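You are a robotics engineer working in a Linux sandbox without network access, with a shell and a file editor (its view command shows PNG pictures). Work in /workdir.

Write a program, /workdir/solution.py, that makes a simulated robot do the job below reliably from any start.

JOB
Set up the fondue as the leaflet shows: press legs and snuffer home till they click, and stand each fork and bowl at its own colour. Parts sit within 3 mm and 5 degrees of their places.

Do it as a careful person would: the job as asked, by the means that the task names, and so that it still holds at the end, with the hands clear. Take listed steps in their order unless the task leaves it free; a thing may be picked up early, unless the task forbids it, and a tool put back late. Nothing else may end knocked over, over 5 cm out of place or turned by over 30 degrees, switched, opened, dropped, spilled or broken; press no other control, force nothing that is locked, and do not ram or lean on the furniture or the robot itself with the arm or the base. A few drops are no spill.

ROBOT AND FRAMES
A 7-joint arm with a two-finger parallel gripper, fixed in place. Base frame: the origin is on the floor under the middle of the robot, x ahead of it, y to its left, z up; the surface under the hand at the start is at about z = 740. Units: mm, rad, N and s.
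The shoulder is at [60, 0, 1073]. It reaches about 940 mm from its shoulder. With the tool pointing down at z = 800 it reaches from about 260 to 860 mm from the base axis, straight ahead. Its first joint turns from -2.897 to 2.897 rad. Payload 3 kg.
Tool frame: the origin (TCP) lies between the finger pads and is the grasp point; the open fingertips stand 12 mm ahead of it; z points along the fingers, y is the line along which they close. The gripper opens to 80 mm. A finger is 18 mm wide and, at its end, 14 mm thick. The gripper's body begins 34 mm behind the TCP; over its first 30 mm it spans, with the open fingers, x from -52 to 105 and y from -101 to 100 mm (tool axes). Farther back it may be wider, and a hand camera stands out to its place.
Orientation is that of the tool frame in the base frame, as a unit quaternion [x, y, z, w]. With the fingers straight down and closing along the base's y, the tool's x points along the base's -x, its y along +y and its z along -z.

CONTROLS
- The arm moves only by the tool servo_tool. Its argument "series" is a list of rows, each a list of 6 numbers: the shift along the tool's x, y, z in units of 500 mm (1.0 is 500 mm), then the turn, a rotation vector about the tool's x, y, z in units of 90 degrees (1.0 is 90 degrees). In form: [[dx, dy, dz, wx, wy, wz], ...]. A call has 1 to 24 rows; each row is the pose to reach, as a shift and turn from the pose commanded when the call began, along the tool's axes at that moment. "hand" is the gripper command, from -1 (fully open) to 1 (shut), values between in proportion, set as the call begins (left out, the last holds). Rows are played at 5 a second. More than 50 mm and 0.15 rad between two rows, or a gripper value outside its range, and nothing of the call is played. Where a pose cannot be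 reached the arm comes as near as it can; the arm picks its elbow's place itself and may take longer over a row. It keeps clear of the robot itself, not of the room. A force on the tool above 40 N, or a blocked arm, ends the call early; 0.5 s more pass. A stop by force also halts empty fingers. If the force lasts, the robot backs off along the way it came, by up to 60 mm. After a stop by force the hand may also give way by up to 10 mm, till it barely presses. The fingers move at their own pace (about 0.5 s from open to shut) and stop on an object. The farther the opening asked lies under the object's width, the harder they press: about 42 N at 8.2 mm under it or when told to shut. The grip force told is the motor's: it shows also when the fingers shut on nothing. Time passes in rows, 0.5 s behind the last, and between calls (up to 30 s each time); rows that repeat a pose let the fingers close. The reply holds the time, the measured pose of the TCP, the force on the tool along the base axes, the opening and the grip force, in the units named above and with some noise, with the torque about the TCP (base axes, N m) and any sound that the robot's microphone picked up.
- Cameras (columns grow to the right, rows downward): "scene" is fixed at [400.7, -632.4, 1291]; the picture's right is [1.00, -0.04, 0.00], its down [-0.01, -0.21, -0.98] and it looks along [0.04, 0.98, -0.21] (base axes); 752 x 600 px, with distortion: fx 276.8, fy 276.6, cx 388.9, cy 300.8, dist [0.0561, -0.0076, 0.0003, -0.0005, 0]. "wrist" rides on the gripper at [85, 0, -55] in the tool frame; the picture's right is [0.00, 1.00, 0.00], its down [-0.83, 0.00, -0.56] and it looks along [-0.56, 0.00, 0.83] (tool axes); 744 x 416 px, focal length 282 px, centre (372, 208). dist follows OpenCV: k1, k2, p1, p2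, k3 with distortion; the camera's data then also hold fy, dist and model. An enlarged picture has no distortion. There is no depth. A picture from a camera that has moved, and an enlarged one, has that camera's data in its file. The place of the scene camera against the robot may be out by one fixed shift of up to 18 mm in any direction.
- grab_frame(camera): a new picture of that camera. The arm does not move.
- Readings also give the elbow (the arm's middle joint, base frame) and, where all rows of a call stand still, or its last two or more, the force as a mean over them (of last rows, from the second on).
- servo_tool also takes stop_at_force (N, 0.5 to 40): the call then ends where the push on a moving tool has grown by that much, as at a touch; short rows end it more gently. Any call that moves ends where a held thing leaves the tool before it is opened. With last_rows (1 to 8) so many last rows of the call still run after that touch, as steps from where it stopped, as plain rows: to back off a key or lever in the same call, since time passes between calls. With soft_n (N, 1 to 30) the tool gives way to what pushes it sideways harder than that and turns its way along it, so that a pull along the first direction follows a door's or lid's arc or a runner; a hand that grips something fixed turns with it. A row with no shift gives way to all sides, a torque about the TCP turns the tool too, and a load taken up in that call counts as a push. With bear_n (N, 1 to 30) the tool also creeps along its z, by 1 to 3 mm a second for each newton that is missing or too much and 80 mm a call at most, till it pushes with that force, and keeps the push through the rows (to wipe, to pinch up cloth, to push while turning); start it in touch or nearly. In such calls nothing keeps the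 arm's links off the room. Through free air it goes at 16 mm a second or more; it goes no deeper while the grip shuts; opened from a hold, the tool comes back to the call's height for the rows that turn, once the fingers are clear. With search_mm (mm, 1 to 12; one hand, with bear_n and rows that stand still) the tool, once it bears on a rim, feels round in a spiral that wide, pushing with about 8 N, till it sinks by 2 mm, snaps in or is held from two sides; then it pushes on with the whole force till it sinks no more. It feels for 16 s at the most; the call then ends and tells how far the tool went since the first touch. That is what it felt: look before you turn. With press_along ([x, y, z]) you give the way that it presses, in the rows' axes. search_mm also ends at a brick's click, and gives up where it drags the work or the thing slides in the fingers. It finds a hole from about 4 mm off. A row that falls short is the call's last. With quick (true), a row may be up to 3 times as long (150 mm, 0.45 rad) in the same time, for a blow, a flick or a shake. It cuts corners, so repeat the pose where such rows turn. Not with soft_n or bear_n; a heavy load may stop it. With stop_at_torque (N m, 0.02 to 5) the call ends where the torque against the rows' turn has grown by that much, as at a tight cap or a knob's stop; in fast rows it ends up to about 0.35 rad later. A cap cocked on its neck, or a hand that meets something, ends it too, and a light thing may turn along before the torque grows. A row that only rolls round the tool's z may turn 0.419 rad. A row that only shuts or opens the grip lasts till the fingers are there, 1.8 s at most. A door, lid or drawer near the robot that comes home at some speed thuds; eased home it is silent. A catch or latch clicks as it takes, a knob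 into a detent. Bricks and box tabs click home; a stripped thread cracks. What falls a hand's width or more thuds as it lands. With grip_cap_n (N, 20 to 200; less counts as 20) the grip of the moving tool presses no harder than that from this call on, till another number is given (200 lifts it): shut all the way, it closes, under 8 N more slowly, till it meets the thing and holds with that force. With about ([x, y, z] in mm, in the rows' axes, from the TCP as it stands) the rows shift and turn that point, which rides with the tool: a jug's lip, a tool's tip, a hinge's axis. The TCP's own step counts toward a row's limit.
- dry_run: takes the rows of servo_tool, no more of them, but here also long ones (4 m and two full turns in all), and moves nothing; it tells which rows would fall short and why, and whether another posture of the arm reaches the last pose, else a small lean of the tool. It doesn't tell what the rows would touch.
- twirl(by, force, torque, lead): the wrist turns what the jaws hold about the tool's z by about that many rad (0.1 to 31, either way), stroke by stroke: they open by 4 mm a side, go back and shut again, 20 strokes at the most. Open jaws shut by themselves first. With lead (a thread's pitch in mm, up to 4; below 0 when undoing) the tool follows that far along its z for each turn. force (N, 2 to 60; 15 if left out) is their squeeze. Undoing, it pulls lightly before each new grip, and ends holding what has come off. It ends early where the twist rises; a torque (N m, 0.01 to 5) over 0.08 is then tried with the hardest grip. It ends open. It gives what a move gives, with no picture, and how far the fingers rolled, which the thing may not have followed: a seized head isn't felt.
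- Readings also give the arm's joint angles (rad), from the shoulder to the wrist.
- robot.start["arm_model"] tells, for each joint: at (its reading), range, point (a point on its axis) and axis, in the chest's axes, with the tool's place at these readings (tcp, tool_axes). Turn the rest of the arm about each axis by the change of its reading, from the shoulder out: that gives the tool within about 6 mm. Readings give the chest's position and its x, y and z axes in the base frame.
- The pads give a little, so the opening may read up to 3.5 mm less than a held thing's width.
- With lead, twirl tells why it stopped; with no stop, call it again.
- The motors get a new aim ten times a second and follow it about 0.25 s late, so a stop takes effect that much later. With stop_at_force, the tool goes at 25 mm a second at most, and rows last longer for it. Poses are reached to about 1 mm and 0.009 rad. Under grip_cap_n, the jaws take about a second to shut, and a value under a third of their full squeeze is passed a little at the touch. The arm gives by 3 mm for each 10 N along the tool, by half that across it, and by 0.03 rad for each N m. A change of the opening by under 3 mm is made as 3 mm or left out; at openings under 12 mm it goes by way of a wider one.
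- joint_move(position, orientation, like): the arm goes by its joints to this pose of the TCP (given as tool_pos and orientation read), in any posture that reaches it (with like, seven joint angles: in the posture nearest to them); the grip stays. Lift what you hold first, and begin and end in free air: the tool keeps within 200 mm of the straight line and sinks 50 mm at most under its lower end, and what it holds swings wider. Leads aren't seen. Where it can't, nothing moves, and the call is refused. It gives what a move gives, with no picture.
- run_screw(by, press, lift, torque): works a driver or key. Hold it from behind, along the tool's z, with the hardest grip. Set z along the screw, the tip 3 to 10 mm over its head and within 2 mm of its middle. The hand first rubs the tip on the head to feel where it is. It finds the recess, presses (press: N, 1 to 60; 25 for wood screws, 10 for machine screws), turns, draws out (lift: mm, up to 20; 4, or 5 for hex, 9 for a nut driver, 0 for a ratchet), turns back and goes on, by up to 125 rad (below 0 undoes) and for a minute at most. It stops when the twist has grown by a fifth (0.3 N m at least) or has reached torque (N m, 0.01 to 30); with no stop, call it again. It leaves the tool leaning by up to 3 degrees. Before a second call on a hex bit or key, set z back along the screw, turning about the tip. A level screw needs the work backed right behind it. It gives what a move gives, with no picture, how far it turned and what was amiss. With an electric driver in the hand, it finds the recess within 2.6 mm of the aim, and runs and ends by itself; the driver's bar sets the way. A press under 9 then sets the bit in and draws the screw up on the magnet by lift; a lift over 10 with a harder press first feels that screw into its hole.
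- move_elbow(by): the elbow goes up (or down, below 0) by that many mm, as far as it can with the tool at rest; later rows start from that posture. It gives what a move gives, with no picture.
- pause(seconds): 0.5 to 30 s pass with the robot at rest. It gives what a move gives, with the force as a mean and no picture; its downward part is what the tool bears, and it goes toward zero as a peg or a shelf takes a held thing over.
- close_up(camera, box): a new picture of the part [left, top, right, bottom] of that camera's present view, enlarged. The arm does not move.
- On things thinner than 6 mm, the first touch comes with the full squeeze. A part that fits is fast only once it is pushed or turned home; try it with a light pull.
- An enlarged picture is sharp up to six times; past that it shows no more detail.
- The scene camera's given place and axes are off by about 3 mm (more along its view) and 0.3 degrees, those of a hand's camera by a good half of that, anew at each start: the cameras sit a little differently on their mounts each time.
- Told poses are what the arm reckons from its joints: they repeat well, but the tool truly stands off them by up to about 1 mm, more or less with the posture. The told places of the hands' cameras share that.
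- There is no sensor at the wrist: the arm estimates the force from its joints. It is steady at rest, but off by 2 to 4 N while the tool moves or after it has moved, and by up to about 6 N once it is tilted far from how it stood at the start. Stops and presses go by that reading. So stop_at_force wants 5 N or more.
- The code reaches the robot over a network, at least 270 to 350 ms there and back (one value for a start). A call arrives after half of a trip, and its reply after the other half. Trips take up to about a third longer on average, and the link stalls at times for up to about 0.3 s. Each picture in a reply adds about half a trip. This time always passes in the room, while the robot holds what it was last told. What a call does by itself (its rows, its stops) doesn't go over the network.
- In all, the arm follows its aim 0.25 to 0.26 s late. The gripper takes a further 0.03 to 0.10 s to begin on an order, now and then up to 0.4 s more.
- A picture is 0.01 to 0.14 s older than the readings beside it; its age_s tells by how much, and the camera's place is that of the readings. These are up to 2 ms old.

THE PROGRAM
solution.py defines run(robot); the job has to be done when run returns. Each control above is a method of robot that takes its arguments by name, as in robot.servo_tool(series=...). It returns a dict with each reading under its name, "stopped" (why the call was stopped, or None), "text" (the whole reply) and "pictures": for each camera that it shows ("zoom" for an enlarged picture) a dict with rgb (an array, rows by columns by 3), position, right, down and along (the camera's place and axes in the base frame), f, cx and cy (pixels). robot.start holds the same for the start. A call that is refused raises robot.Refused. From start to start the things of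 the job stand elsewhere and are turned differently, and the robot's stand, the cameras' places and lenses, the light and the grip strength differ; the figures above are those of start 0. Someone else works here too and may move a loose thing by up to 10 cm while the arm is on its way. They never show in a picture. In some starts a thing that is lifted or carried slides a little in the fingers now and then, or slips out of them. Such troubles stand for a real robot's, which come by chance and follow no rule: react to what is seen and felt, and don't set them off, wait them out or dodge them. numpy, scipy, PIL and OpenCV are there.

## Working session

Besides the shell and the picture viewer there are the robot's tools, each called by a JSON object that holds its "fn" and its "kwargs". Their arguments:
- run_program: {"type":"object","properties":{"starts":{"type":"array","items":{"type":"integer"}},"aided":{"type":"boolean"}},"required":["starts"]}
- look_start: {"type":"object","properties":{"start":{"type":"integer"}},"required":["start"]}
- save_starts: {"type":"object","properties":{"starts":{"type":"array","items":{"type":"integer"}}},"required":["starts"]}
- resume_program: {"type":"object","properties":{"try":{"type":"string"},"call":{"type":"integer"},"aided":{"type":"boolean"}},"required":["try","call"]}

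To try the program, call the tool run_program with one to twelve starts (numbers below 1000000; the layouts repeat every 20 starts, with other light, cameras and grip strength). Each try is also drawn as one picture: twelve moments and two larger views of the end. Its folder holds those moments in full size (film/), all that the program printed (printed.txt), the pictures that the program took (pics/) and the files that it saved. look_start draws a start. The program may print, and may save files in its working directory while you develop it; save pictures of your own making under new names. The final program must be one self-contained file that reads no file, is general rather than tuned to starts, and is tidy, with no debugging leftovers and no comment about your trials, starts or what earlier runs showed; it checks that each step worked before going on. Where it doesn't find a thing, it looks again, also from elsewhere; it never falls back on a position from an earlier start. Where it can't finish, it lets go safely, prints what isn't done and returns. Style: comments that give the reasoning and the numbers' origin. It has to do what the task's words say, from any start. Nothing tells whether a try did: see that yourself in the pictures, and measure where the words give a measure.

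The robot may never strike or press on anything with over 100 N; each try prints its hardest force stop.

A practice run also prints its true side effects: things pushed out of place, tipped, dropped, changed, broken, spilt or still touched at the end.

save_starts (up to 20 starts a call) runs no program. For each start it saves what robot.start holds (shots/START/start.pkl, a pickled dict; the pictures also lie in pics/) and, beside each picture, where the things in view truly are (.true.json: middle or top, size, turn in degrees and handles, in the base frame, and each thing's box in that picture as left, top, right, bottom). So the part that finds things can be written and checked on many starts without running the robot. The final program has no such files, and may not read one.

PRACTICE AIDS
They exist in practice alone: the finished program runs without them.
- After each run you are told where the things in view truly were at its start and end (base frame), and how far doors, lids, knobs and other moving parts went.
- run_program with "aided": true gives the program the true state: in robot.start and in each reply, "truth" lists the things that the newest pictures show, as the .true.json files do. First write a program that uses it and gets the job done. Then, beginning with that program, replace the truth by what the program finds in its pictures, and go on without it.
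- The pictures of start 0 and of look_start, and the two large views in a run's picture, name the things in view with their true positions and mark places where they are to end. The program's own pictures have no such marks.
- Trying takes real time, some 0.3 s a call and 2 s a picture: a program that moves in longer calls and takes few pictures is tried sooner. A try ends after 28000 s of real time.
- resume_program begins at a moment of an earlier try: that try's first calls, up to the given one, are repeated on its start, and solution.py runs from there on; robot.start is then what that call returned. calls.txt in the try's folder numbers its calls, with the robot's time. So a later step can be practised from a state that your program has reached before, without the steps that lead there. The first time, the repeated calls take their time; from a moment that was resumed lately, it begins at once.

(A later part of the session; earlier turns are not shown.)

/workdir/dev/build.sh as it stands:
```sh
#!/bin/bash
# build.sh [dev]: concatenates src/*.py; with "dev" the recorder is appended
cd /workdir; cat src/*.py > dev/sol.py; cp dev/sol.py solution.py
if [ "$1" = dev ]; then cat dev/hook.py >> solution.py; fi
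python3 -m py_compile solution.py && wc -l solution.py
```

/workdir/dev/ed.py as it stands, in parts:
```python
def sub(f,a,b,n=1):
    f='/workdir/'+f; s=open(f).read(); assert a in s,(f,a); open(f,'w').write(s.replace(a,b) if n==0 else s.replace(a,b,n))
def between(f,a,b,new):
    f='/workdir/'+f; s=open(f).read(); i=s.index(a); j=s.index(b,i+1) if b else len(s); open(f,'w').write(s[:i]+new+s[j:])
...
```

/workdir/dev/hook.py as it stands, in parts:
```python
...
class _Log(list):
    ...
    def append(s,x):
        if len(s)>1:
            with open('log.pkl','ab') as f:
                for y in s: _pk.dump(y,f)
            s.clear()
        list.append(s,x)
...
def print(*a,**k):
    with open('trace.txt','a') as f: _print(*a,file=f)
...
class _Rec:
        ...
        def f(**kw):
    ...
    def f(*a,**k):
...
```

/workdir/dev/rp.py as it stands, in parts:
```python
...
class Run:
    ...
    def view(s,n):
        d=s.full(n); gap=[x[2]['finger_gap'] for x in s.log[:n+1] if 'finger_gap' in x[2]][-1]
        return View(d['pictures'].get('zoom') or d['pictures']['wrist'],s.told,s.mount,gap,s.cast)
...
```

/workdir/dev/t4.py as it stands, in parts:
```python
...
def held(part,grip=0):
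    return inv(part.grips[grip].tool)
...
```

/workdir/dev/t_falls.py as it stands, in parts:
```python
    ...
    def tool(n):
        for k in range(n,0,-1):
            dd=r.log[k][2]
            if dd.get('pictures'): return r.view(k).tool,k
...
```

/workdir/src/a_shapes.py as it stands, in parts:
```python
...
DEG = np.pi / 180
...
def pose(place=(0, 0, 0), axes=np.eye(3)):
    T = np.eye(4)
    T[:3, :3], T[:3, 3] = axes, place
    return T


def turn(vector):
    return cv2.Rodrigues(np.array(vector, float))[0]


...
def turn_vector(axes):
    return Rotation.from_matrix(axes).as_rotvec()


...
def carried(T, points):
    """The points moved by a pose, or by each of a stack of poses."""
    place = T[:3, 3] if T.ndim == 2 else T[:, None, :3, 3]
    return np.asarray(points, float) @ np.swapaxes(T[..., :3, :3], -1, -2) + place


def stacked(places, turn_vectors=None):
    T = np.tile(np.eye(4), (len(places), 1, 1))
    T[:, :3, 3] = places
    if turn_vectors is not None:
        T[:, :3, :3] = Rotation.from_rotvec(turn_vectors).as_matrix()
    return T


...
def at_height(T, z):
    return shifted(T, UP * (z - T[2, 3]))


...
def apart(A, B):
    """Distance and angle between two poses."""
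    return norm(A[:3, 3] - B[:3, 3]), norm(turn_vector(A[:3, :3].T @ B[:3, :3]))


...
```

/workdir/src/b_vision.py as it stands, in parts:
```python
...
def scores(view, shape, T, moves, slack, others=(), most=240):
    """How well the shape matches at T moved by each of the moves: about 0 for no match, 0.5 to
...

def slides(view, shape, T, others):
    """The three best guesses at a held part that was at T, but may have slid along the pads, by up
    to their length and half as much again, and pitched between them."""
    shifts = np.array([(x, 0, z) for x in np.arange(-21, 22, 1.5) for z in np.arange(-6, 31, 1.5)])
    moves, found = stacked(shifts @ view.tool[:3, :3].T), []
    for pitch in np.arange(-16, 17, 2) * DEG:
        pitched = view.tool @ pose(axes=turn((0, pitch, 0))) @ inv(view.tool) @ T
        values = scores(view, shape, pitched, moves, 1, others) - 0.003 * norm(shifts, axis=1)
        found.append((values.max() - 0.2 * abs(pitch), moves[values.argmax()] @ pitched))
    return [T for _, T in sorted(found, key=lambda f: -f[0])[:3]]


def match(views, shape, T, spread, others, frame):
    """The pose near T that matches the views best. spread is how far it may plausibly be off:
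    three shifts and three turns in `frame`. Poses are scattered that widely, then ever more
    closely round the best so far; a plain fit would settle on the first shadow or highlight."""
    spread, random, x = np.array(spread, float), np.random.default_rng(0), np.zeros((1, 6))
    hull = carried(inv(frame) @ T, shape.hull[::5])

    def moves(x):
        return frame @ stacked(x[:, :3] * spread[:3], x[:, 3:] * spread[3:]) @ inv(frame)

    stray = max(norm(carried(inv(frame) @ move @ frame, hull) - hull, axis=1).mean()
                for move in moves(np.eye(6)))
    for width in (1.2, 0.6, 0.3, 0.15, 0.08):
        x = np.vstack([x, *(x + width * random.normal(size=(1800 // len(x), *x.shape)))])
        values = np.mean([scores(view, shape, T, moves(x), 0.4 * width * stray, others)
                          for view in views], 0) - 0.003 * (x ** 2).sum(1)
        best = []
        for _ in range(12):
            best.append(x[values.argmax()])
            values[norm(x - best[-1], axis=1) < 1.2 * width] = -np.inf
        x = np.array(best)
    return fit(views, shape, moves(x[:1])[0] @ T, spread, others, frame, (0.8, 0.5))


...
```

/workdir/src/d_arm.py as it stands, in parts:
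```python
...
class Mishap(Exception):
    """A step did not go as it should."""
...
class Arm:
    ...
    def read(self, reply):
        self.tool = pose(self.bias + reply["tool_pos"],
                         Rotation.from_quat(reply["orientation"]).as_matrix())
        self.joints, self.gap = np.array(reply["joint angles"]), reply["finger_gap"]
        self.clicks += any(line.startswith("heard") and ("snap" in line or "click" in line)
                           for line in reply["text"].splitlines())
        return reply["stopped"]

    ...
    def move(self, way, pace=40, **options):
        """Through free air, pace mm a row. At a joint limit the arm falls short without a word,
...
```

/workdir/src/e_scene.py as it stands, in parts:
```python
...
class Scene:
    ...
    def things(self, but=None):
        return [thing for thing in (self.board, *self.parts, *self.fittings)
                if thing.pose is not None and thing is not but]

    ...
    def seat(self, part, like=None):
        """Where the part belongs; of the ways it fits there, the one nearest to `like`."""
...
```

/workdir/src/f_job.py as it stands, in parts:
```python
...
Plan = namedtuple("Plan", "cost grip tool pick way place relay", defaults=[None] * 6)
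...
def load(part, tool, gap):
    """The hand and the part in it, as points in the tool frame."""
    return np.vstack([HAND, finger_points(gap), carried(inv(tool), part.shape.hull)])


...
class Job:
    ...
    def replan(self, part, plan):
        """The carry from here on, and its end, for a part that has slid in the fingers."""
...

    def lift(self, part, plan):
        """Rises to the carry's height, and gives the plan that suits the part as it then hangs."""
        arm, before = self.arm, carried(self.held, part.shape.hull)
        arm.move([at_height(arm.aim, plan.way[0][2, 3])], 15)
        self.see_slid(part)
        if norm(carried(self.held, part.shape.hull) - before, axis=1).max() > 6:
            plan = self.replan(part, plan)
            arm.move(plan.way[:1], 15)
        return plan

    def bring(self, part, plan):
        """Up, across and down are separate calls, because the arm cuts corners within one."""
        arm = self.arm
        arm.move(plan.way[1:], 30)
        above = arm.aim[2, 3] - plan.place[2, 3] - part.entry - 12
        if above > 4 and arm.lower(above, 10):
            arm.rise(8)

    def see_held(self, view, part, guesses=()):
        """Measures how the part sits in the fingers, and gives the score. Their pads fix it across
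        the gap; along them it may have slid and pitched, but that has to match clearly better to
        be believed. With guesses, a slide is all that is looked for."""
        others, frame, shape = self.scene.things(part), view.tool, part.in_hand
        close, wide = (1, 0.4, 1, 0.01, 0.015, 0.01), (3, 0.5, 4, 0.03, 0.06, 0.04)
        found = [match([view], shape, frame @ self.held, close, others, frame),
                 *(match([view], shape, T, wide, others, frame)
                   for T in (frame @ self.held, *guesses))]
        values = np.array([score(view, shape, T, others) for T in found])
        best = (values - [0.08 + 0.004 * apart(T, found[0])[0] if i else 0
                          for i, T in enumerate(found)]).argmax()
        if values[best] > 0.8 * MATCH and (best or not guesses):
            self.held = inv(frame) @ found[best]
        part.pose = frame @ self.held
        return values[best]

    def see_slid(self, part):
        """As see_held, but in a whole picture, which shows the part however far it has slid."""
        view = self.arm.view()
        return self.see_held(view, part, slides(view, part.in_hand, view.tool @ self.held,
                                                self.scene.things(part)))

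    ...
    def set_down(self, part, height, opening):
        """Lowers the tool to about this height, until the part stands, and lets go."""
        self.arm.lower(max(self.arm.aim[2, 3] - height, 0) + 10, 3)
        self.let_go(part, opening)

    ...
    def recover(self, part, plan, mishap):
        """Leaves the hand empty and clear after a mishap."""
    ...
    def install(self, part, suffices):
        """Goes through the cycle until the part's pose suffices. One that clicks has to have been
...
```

```bash
cd /workdir; grep -h -A1 REFUSED runs/0[23]*/trace.txt | grep -E "REFUSED" | sed -E 's/.*REFUSED joint_move //' | cut -c1-230 | head -50; grep -c "jump err" runs/031*/trace.txt | tr '\n' ' '
```

```text
it found no way there; nothing moved {'position': [345.24, 476.37, 1120.0], 'like': [-0.53, -0.7, 1.46, 1.98, 0.19, 1.17, 1.36]} from [-0.925  0.492  1.66   1.913 -0.501  1.314 -3.011]
it found no way there; nothing moved {'position': [540.13, 303.43, 1120.0], 'like': [1.98, 0.4, -1.63, 1.92, 0.57, 1.28, 1.49]} from [ 1.089e+00 -3.000e-03 -5.040e-01  1.944e+00 -2.000e-03  1.196e+00
it found no way there; nothing moved {'position': [243.08, 563.77, 1120.0], 'like': [-0.32, -0.45, 1.55, 2.01, -0.05, 0.93, 1.21]} from [-1.019  0.81   1.92   2.302 -0.613  0.805 -0.351]
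it found no way there; nothing moved {'position': [404.85, 418.73, 1120.0], 'like': [-0.49, -0.66, 1.26, 2.17, 0.46, 0.98, 0.58]} from [-0.319  0.12   0.686  1.953 -0.867  1.817 -0.815]
it found no way there; nothing moved {'position': [159.46, 552.58, 1120.0], 'like': [0.24, 0.02, 1.05, 1.95, 0.35, 1.21, 1.42]} from [ 0.11   0.667  1.653  1.911 -1.025  1.236 -1.869]
it found no way there; nothing moved {'position': [317.75, 417.75, 1120.0], 'like': [0.01, 0.03, 0.99, 1.88, 0.05, 1.59, 0.21]} from [-0.009  0.747  1.707  1.902 -0.724  1.281 -3.349]
it found no way there; nothing moved {'position': [365.77, 529.3, 1120.0], 'like': [-0.57, -0.74, 1.48, 2.03, 0.49, 0.83, 0.58]} from [-0.716  0.545  1.667  1.852 -0.454  1.716  0.291]
it found no way there; nothing moved {'position': [312.09, 551.85, 1120.0], 'like': [-0.48, -0.67, 1.51, 2.0, 0.3, 0.88, 0.85]} from [ 0.759  0.003  0.009  1.892  0.002  1.595 -0.014]
it found no way there; nothing moved {'position': [330.77, 546.2, 1120.0], 'like': [-0.52, -0.68, 1.51, 2.0, 0.34, 0.87, 0.81]} from [ 0.59   0.01   0.182  1.88  -0.01   1.597 -0.01 ]
it found no way there; nothing moved {'position': [292.07, 518.29, 1120.0], 'like': [-0.22, -0.51, 1.34, 2.15, 0.07, 0.83, 1.0]} from [-0.482 -0.133  1.199  1.946  0.091  1.587 -0.108]
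it found no way there; nothing moved {'position': [287.09, 497.93, 1120.0], 'like': [-0.44, -0.66, 1.45, 1.95, 0.25, 1.25, 1.42]} from [-0.218  0.546  1.67   1.887 -0.675  1.428 -0.995]
it found no way there; nothing moved {'position': [287.09, 497.93, 1120.0], 'like': [2.71, 0.59, -1.67, 1.96, 0.17, 1.24, 1.47]} from [-0.218  0.546  1.67   1.887 -0.675  1.428 -0.995]
it found no way there; nothing moved {'position': [365.44, 527.86, 1120.0], 'like': [-0.55, -0.65, 1.49, 2.04, 0.36, 0.8, 0.67]} from [-0.717  0.499  1.648  1.85  -0.419  1.698  0.26 ]
it found no way there; nothing moved {'position': [387.8, 525.34, 1120.0], 'like': [2.5, 0.76, -1.64, 1.99, 0.5, 0.86, 0.6]} from [ 0.548  0.007  0.15   1.887 -0.033  1.588 -0.086]
it found no way there; nothing moved {'position': [467.58, 295.75, 1120.0], 'like': [2.64, 0.77, -2.12, 2.45, 1.04, 0.81, -0.72]} from [ 0.819 -0.965 -1.157  2.402 -0.866  0.843 -0.028]
it found no way there; nothing moved {'position': [467.58, 295.75, 1120.0], 'like': [-0.48, -0.75, 1.01, 2.46, 1.02, 0.8, -0.7]} from [ 0.819 -0.965 -1.157  2.402 -0.866  0.843 -0.028]
it found no way there; nothing moved {'position': [467.58, 295.75, 1120.0], 'like': [-0.48, -0.75, 1.01, 2.46, 1.02, 0.8, -0.7]} from [ 0.817 -0.958 -1.159  2.402 -0.862  0.838 -0.033]
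it found no way there; nothing moved {'position': [467.58, 295.75, 1120.0], 'like': [2.64, 0.77, -2.12, 2.45, 1.04, 0.81, -0.72]} from [ 0.817 -0.958 -1.159  2.402 -0.862  0.838 -0.033]
it found no way there; nothing moved {'position': [467.58, 295.75, 1120.0], 'like': [-0.48, -0.75, 1.01, 2.46, 1.02, 0.8, -0.7]} from [ 0.82  -0.963 -1.159  2.4   -0.867  0.843 -0.028]
it found no way there; nothing moved {'position': [467.58, 295.75, 1120.0], 'like': [2.64, 0.77, -2.12, 2.45, 1.04, 0.81, -0.72]} from [ 0.82  -0.963 -1.159  2.4   -0.867  0.843 -0.028]
it found no way there; nothing moved {'position': [313.57, 556.53, 1120.0], 'like': [-0.48, -0.64, 1.53, 2.01, 0.29, 0.85, 0.81]} from [-0.59   0.667  1.691  1.827 -0.515  1.766  0.45 ]
runs/031_start60/trace.txt:27 runs/031_start63/trace.txt:10 runs/031_start64/trace.txt:1 runs/031_start66/trace.txt:1 runs/031_start68/trace.txt:0 runs/031_start69/trace.txt:4 runs/031_start70/trace.txt:1 runs/031_start71/trace.txt:1 runs/031_start72/trace.txt:1 runs/031_start73/trace.txt:8 runs/031_start74/trace.txt:3 runs/031_start75/trace.txt:2 
```

```bash
cd /workdir; cp -r src /tmp/src_v031; dev/x <<'E'
from ed import *
between(B,'def slides(','def match(','''def slides(view, shape, T, others):
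    """The best guesses at a held part that was at T, but may have slid along the pads, by up to
    their length and half as much again, and pitched between them. Seen from its end, a fork looks
    much alike at two pitches, so the guesses are kept 3 degrees apart to take in both."""
    shifts = np.array([(x, 0, z) for x in np.arange(-21, 22, 1.5) for z in np.arange(-6, 31, 1.5)])
    moves, found, best = stacked(shifts @ view.tool[:3, :3].T), [], []
    for pitch in np.arange(-36, 37, 2) * DEG:
        pitched = view.tool @ pose(axes=turn((0, pitch, 0))) @ inv(view.tool) @ T
        values = scores(view, shape, pitched, moves, 1, others) - 0.003 * norm(shifts, axis=1)
        found.append((values.max() - 0.2 * abs(pitch), moves[values.argmax()] @ pitched))
    for _, guess in sorted(found, key=lambda f: -f[0]):
        if len(best) < 6 and all(apart(guess, other)[1] > 3 * DEG for other in best):
            best.append(guess)
    return best


''')
sub(F,'''        best = (values - [0.08 + 0.004 * apart(T, found[0])[0] if i else 0
''','''        best = (values - [0.08 + 0.004 * min(apart(T, found[0])[0], 25) if i else 0
''')
E
cat dev/ed.py; dev/build.sh dev; grep -n "def slides" -A18 src/b_vision.py; cat dev/vis.py | head -20
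cat > dev/t_slid.py <<'E'
from rp import *
import re,sys
def extras(d):
    ex=[]
    with open(d+'/extra.pkl','rb') as f:
        while True:
            try: ex.append(pickle.load(f))
            except EOFError: return ex
part=int(sys.argv[1])
for d in sorted(glob.glob('/workdir/runs/03[01]_*')+glob.glob('/workdir/runs/029_*'))[::-1][part::2]:
    try: r=Run(d); ex=extras(d)
    except Exception as e: print(d,e); continue
    whole={int(m) for m in re.findall(r'held .* v(\d+) .*WHOLE',open(d+'/trace.txt').read())}
    k=0
    for e in ex:
        if e[1] not in whole: continue
        D0=e[4]@inv(e[3]); slid=apart(e[3],e[4])[0]>4
        k+=1
        if not slid and k%4: continue
        p=[p for p in r.P if p.name==e[2]][0]; j=r.job; j.held=e[3].copy(); v=r.view(e[1]); t=time.time()
        val=j.see_held(v,p,slides(v,p.in_hand,v.tool@j.held,j.scene.things(p)))
        D=j.held@inv(e[3]); dd=apart(j.held,e[4])
        if slid or dd[0]>1: print(d[-11:],e[1],e[2],'old',D0[:3,3].round(1),(turn_vector(D0[:3,:3])/DEG).round(1),'new',D[:3,3].round(1),(turn_vector(D[:3,:3])/DEG).round(1),'%.2f %.1fs'%(val,time.time()-t),'DIFF' if dd[0]>3 else '',flush=True)
    print(d[-11:],'done',k,flush=True)
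E
cd dev; (OMP_NUM_THREADS=1 timeout 500 python3 t_slid.py 0 > /tmp/s0.txt 2>&1 &  OMP_NUM_THREADS=1 timeout 500 python3 t_slid.py 1 > /tmp/s1.txt 2>&1; wait); grep -hv done /tmp/s0.txt /tmp/s1.txt; grep -c done /tmp/s?.txt
```

```text
def sub(f,a,b,n=1):
    f='/workdir/'+f; s=open(f).read(); assert a in s,(f,a); open(f,'w').write(s.replace(a,b) if n==0 else s.replace(a,b,n))
def between(f,a,b,new):
    f='/workdir/'+f; s=open(f).read(); i=s.index(a); j=s.index(b,i+1) if b else len(s); open(f,'w').write(s[:i]+new+s[j:])
A,B,C,D,E,F=['src/%s.py'%n for n in ('a_shapes','b_vision','c_planning','d_arm','e_scene','f_job')]; H='dev/hook.py'
2130 solution.py
208:def slides(view, shape, T, others):
209-    """The best guesses at a held part that was at T, but may have slid along the pads, by up to
210-    their length and half as much again, and pitched between them. Seen from its end, a fork looks
211-    much alike at two pitches, so the guesses are kept 3 degrees apart to take in both."""
212-    shifts = np.array([(x, 0, z) for x in np.arange(-21, 22, 1.5) for z in np.arange(-6, 31, 1.5)])
213-    moves, found, best = stacked(shifts @ view.tool[:3, :3].T), [], []
214-    for pitch in np.arange(-36, 37, 2) * DEG:
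215-        pitched = view.tool @ pose(axes=turn((0, pitch, 0))) @ inv(view.tool) @ T
216-        values = scores(view, shape, pitched, moves, 1, others) - 0.003 * norm(shifts, axis=1)
217-        found.append((values.max() - 0.2 * abs(pitch), moves[values.argmax()] @ pitched))
218-    for _, guess in sorted(found, key=lambda f: -f[0]):
219-        if len(best) < 6 and all(apart(guess, other)[1] > 3 * DEG for other in best):
220-            best.append(guess)
221-    return best
222-
223-
224-def match(views, shape, T, spread, others, frame):
225-    """The pose near T that matches the views best. spread is how far it may plausibly be off:
226-    three shifts and three turns in `frame`. Poses are scattered that widely, then ever more
import sys,json,glob; sys.path.insert(0,'/workdir/dev')
from sol import *
NOM=pose((85,0,-55),squared_up(np.array([[0,1,0],[-0.8269,0,-0.5623],[-0.5623,0,0.8269]]).T))
def loadpic(f):
    c=json.load(open(f[:-4]+'.json')); c['rgb']=cv2.imread(f)[:,:,::-1].copy(); return c
def overlay(view,items,others=()):
    im=np.clip(view.image[:,:,::-1],0,255).astype(np.uint8).copy()
    for shape,T in items:
        P,_=shape.outline(T,view,others,400); P=carried(T,P); ok=view.shows(P)
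        for u in view.pixels(P)[ok]: cv2.circle(im,(int(u[0]*16),int(u[1]*16)),11,(255,0,255),-1,cv2.LINE_AA,4)
    return im
def sheet(ims,out='/workdir/pics/a.png',cols=2,rot=True,scale=1):
    ims=[np.ascontiguousarray(i[::-1,::-1]) if rot else i for i in ims]
    while len(ims)%cols: ims.append(ims[0]*0)
    M=np.vstack([np.hstack(ims[i:i+cols]) for i in range(0,len(ims),cols)])
    cv2.imwrite(out,M if scale==1 else cv2.resize(M,None,fx=scale,fy=scale,interpolation=cv2.INTER_AREA))
031_start73 153 leg 2 old [-3.5 -0.1  2.2] [0.2 1.6 2.3] new [ 0. -0. -0.] [ 0. -0.  0.] 0.63 1.4s 
031_start71 158 leg 4 old [ 4.8  0.5 24.2] [ -1.1 -11.8   0.2] new [ 3.   0.5 29.1] [-1.7  1.7 -1.6] 0.70 1.3s DIFF
031_start71 367 blue fork old [ 3.1  0.2 11.3] [-1.8 11.9  0.9] new [ 3.2  0.2 11.2] [-3.  11.9  1.5] 0.78 1.2s 
031_start71 391 red fork old [ 0.8 -0.   5.9] [ 0.7 12.6  0.2] new [ 0.9 -0.2  6.1] [-0.7 12.8  1.1] 0.76 1.1s 
031_start63 368 red fork old [ 3.  -0.2  0.2] [-1.7 12.1  0.6] new [ 1.3 -0.1 11.9] [ 0.5 27.1 -0.7] 0.80 1.1s DIFF
030_start59 100 leg 2 old [-1.5 -0.4  2.3] [-0.  -0.3  0.5] new [0. 0. 0.] [-0.  0.  0.] 0.63 1.4s 
030_start59 263 yellow fork old [-0.2 -0.4  0.1] [ 0.4 -1.4  0.3] new [-0.  0.  0.] [-0.  0. -0.] 0.60 1.1s DIFF
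030_start59 288 green fork old [-0.4 -0.5  0.1] [-0.4 -0.2  0.6] new [ 0.  0. -0.] [-0. -0.  0.] 0.58 1.1s 
030_start59 851 yellow bowl old [-0.5 -0.6 -0.2] [ 0.1 -1.3  0.1] new [0. 0. 0.] [-0. -0.  0.] 0.62 1.4s 
030_start57 102 leg 2 old [-0.7  0.1  1.8] [ 0.3 -0.7 -0.7] new [ 0. -0. -0.] [-0. -0. -0.] 0.52 1.4s 
030_start57 290 green fork old [-0.6  0.2  0.1] [-0.1 -0.4  0.4] new [0. 0. 0.] [ 0. -0.  0.] 0.59 1.2s 
030_start47 100 leg 2 old [-0.9 -0.   1.9] [-0.  -0.6 -0.1] new [0. 0. 0.] [-0.  0.  0.] 0.53 1.3s 
030_start47 267 purple fork old [-1.3  0.1  0.7] [ 0.1 -0.6  0.3] new [-0.  0.  0.] [-0. -0.  0.] 0.61 1.1s 
030_start47 360 red fork old [-0.8 -0.   0.4] [-0.2  0.1  0.5] new [-0.  0.  0.] [-0.  0.  0.] 0.65 1.1s 
030_start43 100 leg 2 old [-0.2 -0.2  1. ] [ 0.  -0.2 -0.2] new [ 0. -0.  0.] [ 0.  0. -0.] 0.54 1.3s 
030_start43 169 leg 4 old [-0.5 -0.2  1.7] [ 0.1 -0.5 -0.4] new [0. 0. 0.] [ 0.  0. -0.] 0.52 1.3s 
030_start43 271 purple fork old [-1.1 -0.3  0.5] [-0.3 -0.4  0.1] new [11.5 -0.2 -1.3] [  0.1 -50.2  -0.2] 0.90 1.1s DIFF
030_start43 368 red fork old [-1.2 -0.3  0.7] [-0.1 -0.4  0. ] new [-0. -0.  0.] [ 0. -0.  0.] 0.70 1.1s 
030_start41 113 leg 2 old [-1.2  0.3  2.6] [-0.  -0.5  0.2] new [-0. -0. -0.] [-0. -0. -0.] 0.50 1.3s DIFF
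030_start41 201 pot old [-0.2  1.   0.1] [-0.6  0.2  0.2] new [0. 0. 0.] [ 0. -0.  0.] 0.86 1.5s 
030_start41 294 green fork old [-0.8  0.2  0.7] [-0.5 -0.7 -0.1] new [-0.  0.  0.] [ 0. -0. -0.] 0.59 1.1s 
030_start41 1080 green bowl old [-0.7  0.5  0.1] [ 0.3 -0.7  0.1] new [ 0.  0. -0.] [-0. -0. -0.] 0.79 1.3s 
030_start30 100 leg 2 old [-0.9  0.3  1.3] [ 0.2 -0.3  0.9] new [ 0. -0.  0.] [-0.  0. -0.] 0.64 1.3s 
030_start30 219 pot old [-0.2  0.8 -0.1] [-0.1  0.2  1.2] new [-0.  0.  0.] [ 0. -0.  0.] 0.87 1.4s 
030_start30 241 white fork old [-0.6  0.3 -0. ] [ 0.2 -1.2  0.4] new [0. 0. 0.] [0. 0. 0.] 0.60 1.1s DIFF
030_start30 319 green fork old [-0.8  0.3  0.3] [ 0.1 -0.2  0.1] new [0. 0. 0.] [-0.  0. -0.] 0.68 1.1s 
029_start12 1 white fork old [ 2.5  0.2 12.1] [ 0.2  8.3 -0.1] new [16.   0.8  3.8] [ -0.6 -45.3  -0.5] 0.87 1.1s DIFF
030_start58 103 leg 2 old [-1.8  0.   2.5] [-0.2 -0.4 -0. ] new [ 0. -0.  0.] [-0.  0. -0.] 0.55 1.4s DIFF
030_start58 298 green fork old [-0.3 -0.  -0.2] [ 0.  -0.5  0.5] new [0. 0. 0.] [-0.  0.  0.] 0.66 1.1s 
030_start55 109 leg 2 old [-0.8  0.1  1. ] [ 0.2 -0.4  0.3] new [0. 0. 0.] [-0. -0.  0.] 0.63 1.4s 
030_start55 179 leg 4 old [-0.1  0.1  1.2] [ 0.  -0.5 -0.2] new [0. 0. 0.] [ 0. -0.  0.] 0.78 1.4s 
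030_start55 263 yellow fork old [-1.1  0.   0.9] [ 0.4 -0.2  0.2] new [0. 0. 0.] [-0.  0.  0.] 0.66 1.2s 
030_start55 987 red fork old [-1.3  0.   0.6] [-0.  -0.2  0.2] new [0. 0. 0.] [-0. -0.  0.] 0.66 1.1s 
030_start45 105 leg 2 old [-2.   0.3  1.8] [-0.1 -0.1  0.7] new [-0.  0.  0.] [-0.  0.  0.] 0.52 1.4s 
030_start45 202 pot old [-0.3  0.9  0.2] [-0.3  0.1  0.2] new [-0.  0.  0.] [-0.  0. -0.] 0.87 1.7s 
030_start45 955 yellow bowl old [-0.8  0.1  0.2] [-0.3 -0.5 -0.1] new [ 0.  0. -0.] [0. 0. 0.] 0.61 1.4s 
030_start42 97 leg 2 old [-0.8  0.2  1.8] [-0.2 -0.7 -0.4] new [0. 0. 0.] [-0.  0.  0.] 0.53 1.3s 
030_start42 276 green fork old [-0.6  0.2  0.7] [-0.1 -0.9  0.2] new [0. 0. 0.] [0. 0. 0.] 0.65 1.1s 
030_start42 1177 yellow bowl old [-0.9  0.  -0.2] [-0.  -1.5  0.5] new [0. 0. 0.] [ 0. -0.  0.] 0.58 1.3s 
030_start36 100 leg 2 old [-1.2  0.   2.4] [-0.1 -0.5 -0.2] new [0. 0. 0.] [0. 0. 0.] 0.48 1.4s 
030_start36 292 green fork old [-0.4  0.  -0.1] [-0.1 -1.1 -0.2] new [0. 0. 0.] [ 0. -0.  0.] 0.64 1.1s DIFF
030_start36 338 red fork old [-0.  -0.  -0.5] [ 0.3 -1.2  0. ] new [-0.  0.  0.] [ 0. -0. -0.] 0.67 1.2s DIFF
030_start24 193 leg 4 old [-1.3 -0.3  0.6] [-0.6  3.5 -0.4] new [ 0.  0. -0.] [-0. -0. -0.] 0.62 1.4s DIFF
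030_start24 286 purple fork old [-0.8 -0.3  0.4] [ 0.1 -0.3  0.1] new [0. 0. 0.] [-0. -0. -0.] 0.62 1.0s 
030_start24 384 red fork old [-0.7 -0.3  0.7] [ 0.1 -0.3  0.3] new [ 0. -0.  0.] [-0. -0. -0.] 0.68 1.1s 
/tmp/s0.txt:13
/tmp/s1.txt:12
```

```bash
cd /workdir; awk -F'[][ ]' '$2>=156 && $2<=171' runs/031_start71/trace.txt | cut -c1-200; cd runs; python3 -c "
import cv2,numpy as np
ims=[cv2.imread(f) for f in ('031_start71/ov158.jpg','030_start43/ov271.jpg')]
cv2.imwrite('/tmp/m.png',np.hstack(ims))"
```

```text
[156 559s]   took gap 13.0 held [0.4 0.  1.7]
[158 564s]    held leg 4 v158 shift [ 4.8  0.5 24.2] turn [ -1.1 -11.8   0.2] score 0.65 (426.3 105.4 43.0 lean 11.7 yaw -7) WHOLE
[158 565s] REPLAN leg 4 (47.7 -41.2 111.0 lean 179.2 yaw -143) (47.7 -41.2 156.0 lean 179.2 yaw -143) n 17
[162 579s]    held leg 4 v162 shift [-4.8 -0.2  5.2] turn [ 0.7 11.7  3.2] score 0.79 (34.3 -52.3 39.3 lean 11.4 yaw -11) 
[162 579s]    see board v162 (-0.2 0.2 0.1 lean 0.0 yaw -0) score 0.90 moved [-0.   0.2  0.1]
[165 586s]    held leg 4 v165 shift [ 0.3  0.  -0.2] turn [ 0.1 -0.2 -0.1] score 0.78 (43.9 -44.2 38.7 lean 0.1 yaw -11) 
[165 586s]    see board v165 (0.1 -0.1 -0.5 lean 0.0 yaw -0) score 0.89 moved [ 0.1 -0.1 -0.5]
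[165 586s]   aligned off [-0.5 -0.1 18.5] lean 0.1
[166 592s]     servo_tool STOP stopped in row 12: the force on the tool changed by as much as was asked; t [] z 856.4 gap 5.6
[167 595s]     servo_tool STOP stopped in row 7: the force on the tool changed by as much as was asked; th ['heard: snap'] z 854.2 gap 5.6
[167 595s]   put off [ 2.1  1.1 -0.7]
[171 601s]    see board v171 (0.6 1.1 0.2 lean 0.0 yaw 0) score 0.93 moved [1.2 0.4 0.2]
[171 601s]    see leg 4 v171 (44.0 -43.8 21.1 lean 0.3 yaw -10) score 0.83 moved [ 0.1 -0.   0.1]
[171 601s]   at seat True off [-0.1  0.1  0.1] lean 0.3
[171 601s]   SITS leg 4 True off [-0.1  0.1  0.1]
[171 602s] PLAN ring (250.7 -105.3 11.6 lean 0.2 yaw -1) 0.5s cost 0.76 grip 0.00 pick (249.9 -167.3 21.3 lean 179.8 yaw 179) end (-0.0 -62.0 131.0 lean 180.0 yaw 180) n 2
```

View /tmp/m.png

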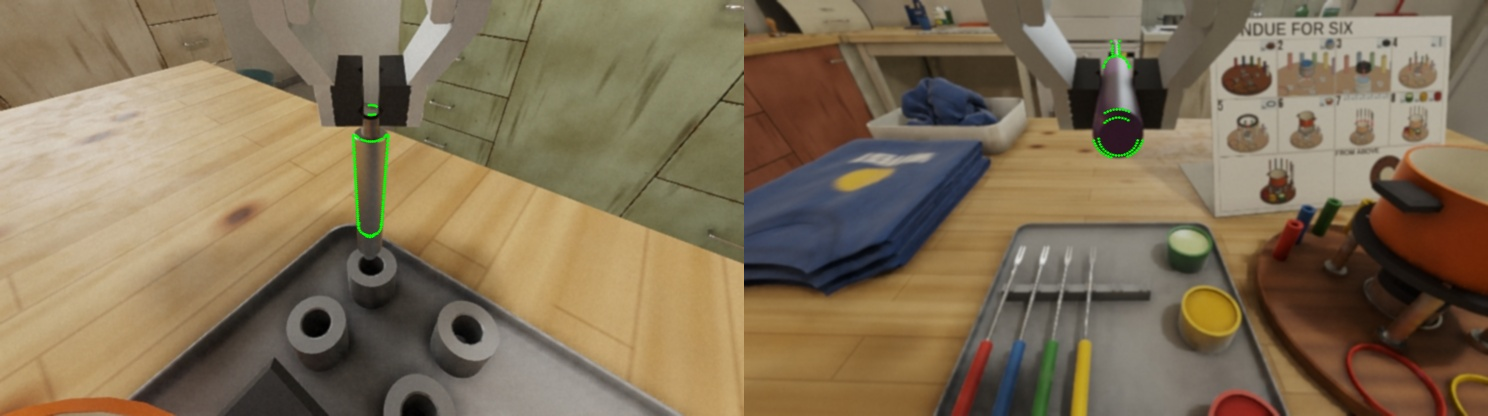

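```bash
cd /workdir; dev/x <<'E'
from ed import *
sub(B,'np.arange(-36, 37, 2)','np.arange(-16, 35, 2)')
sub(B,'''    their length and half as much again, and pitched between them. Seen from its end, a fork looks
    much alike at two pitches, so the guesses are kept 3 degrees apart to take in both."""''','''    their length and half as much again, and pitched between them: farthest the way that a level
    fork's weight turns it. Seen from its end, a fork looks much alike at two pitches, so the
    guesses are kept 3 degrees apart to take in both."""''')
E
dev/build.sh dev; cd dev; sed -i 's/if not slid and k%4: continue/if not slid and (k%4 if "fork" not in e[2] else 0): continue/; s/if slid or dd\[0\]>1:/if apart(j.held,e[3])[0]>0.01 or apart(e[3],e[4])[0]>9:/' t_slid.py; (OMP_NUM_THREADS=1 timeout 560 python3 t_slid.py 0 > /tmp/s0.txt 2>&1 &  OMP_NUM_THREADS=1 timeout 560 python3 t_slid.py 1 > /tmp/s1.txt 2>&1; wait); grep -hv done /tmp/s0.txt /tmp/s1.txt; grep -c done /tmp/s?.txt
```

```text
2131 solution.py
031_start71 158 leg 4 old [ 4.8  0.5 24.2] [ -1.1 -11.8   0.2] new [ 3.1  0.5 29. ] [-1.7  1.6 -2. ] 0.70 1.2s DIFF
031_start71 364 blue fork old [0. 0. 0.] [ 0. -0. -0.] new [ 4.3  0.5 15.3] [-1.8 18.2  0.5] 0.67 1.0s DIFF
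031_start71 367 blue fork old [ 3.1  0.2 11.3] [-1.8 11.9  0.9] new [ 3.2  0.2 11.2] [-3.  11.9  1.5] 0.78 1.1s 
031_start71 391 red fork old [ 0.8 -0.   5.9] [ 0.7 12.6  0.2] new [ 0.9 -0.2  6.1] [-0.7 12.8  1.1] 0.76 1.0s 
031_start63 368 red fork old [ 3.  -0.2  0.2] [-1.7 12.1  0.6] new [ 1.3 -0.1 11.9] [ 0.5 27.1 -0.7] 0.80 1.0s DIFF
029_start12 1 white fork old [ 2.5  0.2 12.1] [ 0.2  8.3 -0.1] new [ 2.5  0.1 12.1] [-2.8  8.3  1.2] 0.69 0.9s 
030_start55 238 purple fork old [-1.2  0.1  0.5] [-0.4 -0.4  0.5] new [-0.1 -0.3  9.7] [-0.3 13.2  1.2] 0.70 0.9s DIFF
/tmp/s0.txt:13
/tmp/s1.txt:12
```

```bash
cd /workdir; awk -F'[][ ]' '$2>=362 && $2<=380' runs/031_start71/trace.txt | cut -c1-200; awk -F'[][ ]' '$2>=236 && $2<=250' runs/030_start55/trace.txt | cut -c1-200; cd runs; python3 -c "
import cv2,numpy as np
ims=[cv2.imread(f) for f in ('031_start71/ov364.jpg','031_start71/ov367.jpg','031_start71/ov391.jpg','030_start55/ov238.jpg')]
ims=[cv2.resize(i[20:220,272:472],(400,400),interpolation=cv2.INTER_CUBIC) for i in ims]
cv2.imwrite('/tmp/m.png',np.hstack(ims))"
```

```text
[362 1095s]   took gap 10.6 held [0.  0.  0.1]
[364 1102s]    held blue fork v364 shift [0. 0. 0.] turn [ 0. -0. -0.] score 0.49 (-391.5 74.2 257.1 lean 89.9 yaw -1) WHOLE
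[366 1110s]    held blue fork v366 shift [0. 0. 0.] turn [ 0. -0. -0.] score 0.35 (-64.4 97.9 87.1 lean 0.1 yaw 68) 
[367 1113s]    held blue fork v367 shift [ 3.1  0.2 11.3] turn [-1.8 11.9  0.9] score 0.75 (-20.7 79.3 90.3 lean 11.9 yaw 66) WHOLE
[367 1113s]    see board v366 (0.1 -0.0 -0.1 lean 0.0 yaw -0) score 0.86 moved [ 0.  -0.1 -0.1]
[373 1125s]    held blue fork v373 shift [ 0.2  0.  -0.1] turn [ 0.  -0.   0.1] score 0.74 (-63.8 98.7 85.4 lean 0.0 yaw 66) 
[373 1125s]    see board v373 (-0.1 0.0 0.3 lean 0.0 yaw -0) score 0.85 moved [-0.1  0.1  0.3]
[373 1125s]   aligned off [ 0.3 -0.3 64.9] lean 0.1
[375 1137s]     servo_tool STOP stopped in row 12: the force on the tool changed by as much as was asked; t [] z 937.0 gap 10.4
[375 1137s]   put off [ 1.2 -0.1 -0.5]
[380 1148s]    see board v380 (0.1 -0.1 0.0 lean 0.0 yaw -0) score 0.88 moved [-0.  -0.1  0. ]
[380 1148s]    see blue fork v380 (-66.9 99.9 20.2 lean 6.0 yaw 66) score 0.76 moved [-1.3  2.5  0.2]
[380 1148s]   at seat True off [ 5.4 -6.3 -0.3] lean 6.0 tip [-1.3  2.5  0.2] top in tool [-19.   -4.6  41.7] tcp-tip -0.3
[380 1148s]   SITS blue fork True off [ 5.4 -6.3 -0.3]
[380 1149s] PLAN red fork (-421.8 75.5 23.2 lean 89.9 yaw -1) 1.4s cost 2.31 grip 0.25 pick (-426.0 -98.5 25.5 lean 155.3 yaw -86) end (-98.5 68.4 261.0 lean 110.0 yaw -23) n 2
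[236 769s]   took gap 10.7 held [ 0.1  0.  -0.3]
[238 777s]    held purple fork v238 shift [-1.2  0.1  0.5] turn [-0.4 -0.4  0.5] score 0.49 (-319.7 90.1 259.3 lean 90.0 yaw 3) WHOLE
[240 786s]    held purple fork v240 shift [ 0.7 -0.1 -0.5] turn [-0.1  0.1  0. ] score 0.69 (63.7 98.4 86.9 lean 0.1 yaw 67) 
[240 786s]    see board v240 (-0.2 -0.5 0.2 lean 0.0 yaw -0) score 0.71 moved [-0.5 -0.2  0.2]
[244 792s]   aligned off [ 0.2 -0.2 64.6] lean 0.1
[246 808s]     servo_tool STOP stopped in row 12: the force on the tool changed by as much as was asked; t [] z 934.0 gap 10.8
[246 808s]   put off [ 0.3 -0.  -0.7]
```

View /tmp/m.png

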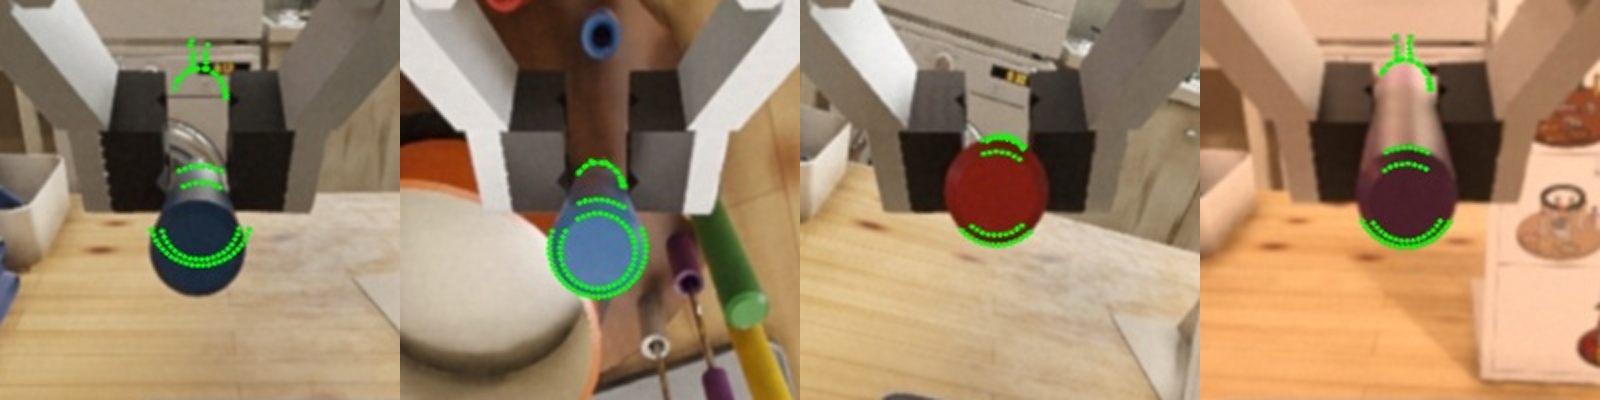

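```bash
cd /workdir; dev/x <<'E'
from ed import *
between(F,'    def lift(self, part, plan):','    def bring(','''    def lift(self, part, plan):
        """Rises to the carry's height, and gives the plan that suits the part as it then hangs.
        A fork that droops is seen end-on, which hides how far it does. So it is laid back, which
        turns it level between the pads. Glare on its handle can feign a droop every time, so from
        the fourth grip on only the closer look over its tube counts."""
        arm, before = self.arm, carried(self.held, part.shape.hull)
        arm.move([at_height(arm.aim, plan.way[0][2, 3])], 15)
        if part not in self.scene.forks or len(part.failed_picks) < 3:
            self.see_slid(part)
        if norm(carried(self.held, part.shape.hull) - before, axis=1).max() < 6:
            return plan
        if part in self.scene.forks:
            self.set_down(part, plan.pick[2, 3], plan.grip.opening)
            part.pose = self.taken_from
            raise Mishap("it has slid in the fingers")
        plan = self.replan(part, plan)
        arm.move(plan.way[:1], 15)
        return plan

''')
E
cat dev/resume.py; cat dev/build.sh; ls dev/*.py | tr '\n' ' '
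```

```text
"""resume.py RUN DONE [script.py]: builds a dev solution that goes on from a resumed moment of RUN with DONE parts in place"""
from rp import *
import base64,os
r=Run("/workdir/runs/"+sys.argv[1]); os.system('/workdir/dev/build.sh dev')
st=dict(r.log[0][2]); st['pictures']={k:dict(v,rgb=None) for k,v in st['pictures'].items()}
with open('/workdir/solution.py','a') as f:
    f.write('\nRESUME=%r\n'%dict(start=base64.b64encode(pickle.dumps(st)),B=r.B.tolist(),mount=r.mount.tolist(),done=int(sys.argv[2])))
    if len(sys.argv)>3: f.write(open(sys.argv[3]).read())
#!/bin/bash
# build.sh [dev]: concatenates src/*.py; with "dev" the recorder is appended
cd /workdir; cat src/*.py > dev/sol.py; cp dev/sol.py solution.py
if [ "$1" = dev ]; then cat dev/hook.py >> solution.py; fi
python3 -m py_compile solution.py && wc -l solution.py
dev/base.py dev/ed.py dev/ex1.py dev/ex2.py dev/ex3.py dev/ex4.py dev/ex5.py dev/ex6.py dev/ex7.py dev/geo.py dev/hook.py dev/k1.py dev/k2.py dev/k3.py dev/kin.py dev/m1.py dev/m2.py dev/m3.py dev/m4.py dev/mont.py dev/moved.py dev/p1.py dev/p2.py dev/p3.py dev/p4.py dev/p5.py dev/p6.py dev/p7.py dev/p8.py dev/p9.py dev/resume.py dev/rp.py dev/rs.py dev/s23.py dev/s24.py dev/s25.py dev/s_cage.py dev/s_fork.py dev/s_jump.py dev/sol.py dev/sum.py dev/t1.py dev/t2.py dev/t3.py dev/t4.py dev/t5.py dev/t6.py dev/t7.py dev/t_bowls.py dev/t_falls.py dev/t_slid.py dev/t_survey.py dev/t_tube.py dev/v1.py dev/v2.py dev/vis.py 
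```

```bash
cd /workdir; dev/x <<'E'
from rp import *
r=Run('/workdir/runs/031_start63')
ex=[]
with open(r.dir+'/extra.pkl','rb') as f:
    while True:
        try: ex.append(pickle.load(f))
        except EOFError: break
h0=[x for x in ex if x[1]==368][0][3]
j=r.job; j.arm.read(r.log[366][2]); tool=j.arm.tool
print(r.b(tool), r.b(tool@h0), r.cast)
open('/workdir/dev/s_slid.py','w').write('''
RESUME['survey']=0
def SCRIPT(j):
    j.arm.cast=np.array(%r)
    p=j.scene.parts[13]; j.held=np.array(%r); pick=np.array(%r)
    for b,y in zip(j.scene.parts[14:],(42,-34,-110)): b.pose=j.board.pose@pose((-214,y,4))
    j.taken_from=p.pose=pick@j.held; p.untouched=False
    grip=p.grips[1]
    plan=Plan(0,grip,inv(j.held),pick,[j.arm.aim],j.scene.seat(p)@inv(j.held))
    try: j.lift(p,plan)
    except Mishap as m:
        print('caught',m,'z',j.arm.tool[2,3]-pick[2,3]); j.arm.view(); j.recover(p,plan,m)
    j.arm.view()
    print('installed',j.install(p,j.in_tube))
'''%(r.cast.tolist(),h0.tolist(),tool.tolist()))
E
grep -E "PLAN (green|yellow|red) bowl" runs/031_start63/trace.txt | head -3 | cut -c1-80; cd dev; python3 resume.py 031_start63 13 s_slid.py
```

```text
(-425.9 -99.8 26.1 lean 155.5 yaw -82.8) (-430.2 74.5 23.4 lean 90.0 yaw 1.6) [1.09 1.01 0.9 ]
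[1201 2885s] PLAN green bowl (-213.1 74.5 3.5 lean 0.2 yaw 3) 3.6s cost 6.87 gri
[1226 2958s] PLAN yellow bowl (-209.9 -24.8 4.6 lean 0.2 yaw 4) 9.6s cost 6.40 g
[1248 3015s] PLAN red bowl (-207.0 -124.5 4.1 lean 0.1 yaw 0) 8.8s cost 4.47 gri
2140 solution.py
```

{"fn": "resume_program", "kwargs": {"try": "031_start63", "call": 367}}

```text
start 63: the program ran to its end; ended at 870 s after 37 calls; force stops 0; side effects: none; picture: runs/032_start63/film.png
truly, at the start (base frame, mm): fondue board middle [467.0, 325.0, 777.0], turned -45.0 degrees; fondue burner middle [651.0, -50.0, 761.0], turned -45.0 degrees; pot ring middle [575.0, 76.0, 756.0], turned -45.0 degrees; fondue pot middle [699.0, 189.0, 781.0], turned -45.0 degrees; fondue fork middle [144.0, 606.0, 764.0], turned -43.0 degrees; fondue fork middle [167.0, 585.0, 764.0], turned -43.0 degrees; fondue fork middle [189.0, 563.0, 764.0], turned -43.0 degrees; fondue fork middle [212.0, 542.0, 764.0], turned -43.0 degrees; fondue fork middle [234.0, 521.0, 764.0], turned -43.0 degrees; fondue fork middle [257.0, 499.0, 764.0], turned -43.0 degrees; sauce bowl middle [232.0, 385.0, 762.0], turned -43.0 degrees; sauce bowl middle [301.0, 457.0, 762.0], turned -43.0 degrees; sauce bowl middle [370.0, 530.0, 762.0], turned -43.0 degrees; burner snuffer middle [714.0, 14.0, 757.0], turned -45.0 degrees; stove leg middle [759.0, 90.0, 786.0], turned -45.0 degrees; stove leg middle [790.0, 59.0, 786.0], turned -45.0 degrees
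truly, at the end (base frame, mm): fondue board middle [466.0, 326.0, 777.0], turned -45.0 degrees; fondue burner middle [467.0, 326.0, 777.0], turned -43.0 degrees; pot ring middle [466.0, 326.0, 842.0], turned -45.0 degrees; fondue pot middle [465.0, 326.0, 878.0], turned -45.0 degrees; fondue fork middle [439.0, 444.0, 865.0], turned 86.0 degrees; fondue fork middle [493.0, 434.0, 865.0], turned 24.0 degrees; fondue fork middle [539.0, 417.0, 864.0], turned 44.0 degrees; fondue fork middle [570.0, 385.0, 865.0], turned 40.0 degrees; fondue fork middle [585.0, 343.0, 865.0], turned 27.0 degrees; fondue fork middle [583.0, 296.0, 865.0], turned 10.0 degrees; sauce bowl middle [232.0, 385.0, 762.0], turned -43.0 degrees; sauce bowl middle [301.0, 458.0, 762.0], turned -43.0 degrees; sauce bowl middle [369.0, 530.0, 762.0], turned -43.0 degrees; burner snuffer middle [467.0, 326.0, 800.0], turned -49.0 degrees; stove leg middle [466.0, 388.0, 803.0], turned -43.0 degrees; stove leg middle [528.0, 325.0, 803.0], turned -43.0 degrees
```

```bash
cd /workdir; cat runs/032_start63/trace.txt | cut -c1-200; cd runs/032_start63; ls ov*; python3 -c "
import cv2,numpy as np,glob
fs=sorted(glob.glob('ov*.jpg'))[:4]
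ims=[cv2.imread(f) for f in fs]
cv2.imwrite('/tmp/m.png',np.vstack([np.hstack(ims[:2]),np.hstack(ims[2:])]))"
```

```text
[0 933s] BOARD [466.8 324.  740.2] -45.12 mount [0.48 0.09 2.01] [ 0.0007 -0.0006 -0.0001]
[1 936s]    held red fork v1 shift [ 1.3 -0.2 11.8] turn [-1.2 27.1  0.5] score 0.81 (-405.7 58.1 172.0 lean 63.8 yaw -5) WHOLE
[5 972s]     servo_tool STOP stopped in row 6: the force on the tool changed by as much as was asked; th [] z 780.3 gap 10.5
[6 974s] MISHAP in lift it has slid in the fingers
caught it has slid in the fingers z 13.799999999999955
[11 993s] PLAN red fork (-430.2 74.5 23.4 lean 90.0 yaw 2) 10.9s cost 4.28 grip 0.25 pick (-424.7 -99.4 25.3 lean 155.3 yaw -94) end (-98.6 67.4 261.0 lean 110.0 yaw 8) n 2
[14 1009s]    jump err 0.01
[17 1022s]    see red fork v17 (-411.0 74.3 23.2 lean 89.0 yaw -4) score 0.70 moved [ 13.4 -13.7  -0.3]
[21 1031s]    see red fork v21 (-411.2 76.3 24.2 lean 90.0 yaw -4) score 0.57 moved [1.3 1.6 1.1]
[23 1034s]   took gap 10.7 held [0.9 0.  2.1]
[25 1044s]    held red fork v25 shift [ 0. -0.  0.] turn [ 0.  0. -0.] score 0.59 (-412.7 75.9 256.3 lean 90.0 yaw -4) WHOLE
[27 1056s]    held red fork v27 shift [-0.4 -0.2 -0. ] turn [-0.3 -0.4  0.1] score 0.75 (-94.5 69.3 87.7 lean 0.2 yaw 112) 
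[27 1056s]    see board v27 (-1.3 -0.3 0.0 lean 0.0 yaw -0) score 0.70 moved [-1.2  0.7  0. ]
[29 1060s]    held red fork v29 shift [-0.1 -0.   0.1] turn [-0.2 -0.1  0.1] score 0.70 (-96.7 67.4 85.3 lean 0.1 yaw 112) 
[29 1060s]    see board v29 (0.1 -0.1 0.3 lean 0.0 yaw 0) score 0.65 moved [-0.  -0.1  0.3]
[30 1063s]   aligned off [-0.2 -0.1 64.3] lean 0.1
[32 1080s]     servo_tool STOP stopped in row 12: the force on the tool changed by as much as was asked; t [] z 934.5 gap 10.7
[32 1080s]   put off [ 0.  -0.9 -0.6]
[37 1094s]    see board v37 (-0.1 0.1 -0.3 lean 0.0 yaw 0) score 0.60 moved [ 0.   0.2 -0.3]
[37 1094s]    see red fork v37 (-94.9 68.1 19.9 lean 4.9 yaw 112) score 0.86 moved [ 1.5 -1.  -0.1]
[37 1094s]   at seat True off [-6.9  2.1 -0.4] lean 4.9 tip [ 1.5 -1.  -0.1] top in tool [-35.6   3.3   4.9] tcp-tip 2.0
[37 1094s]   SITS red fork True off [-6.9  2.1 -0.4]
installed True
[37 1094s] END cpu 16 mem 208
ov001.jpg
ov007.jpg
ov011.jpg
ov017.jpg
ov021.jpg
ov025.jpg
ov027.jpg
ov029.jpg
ov037.jpg
```

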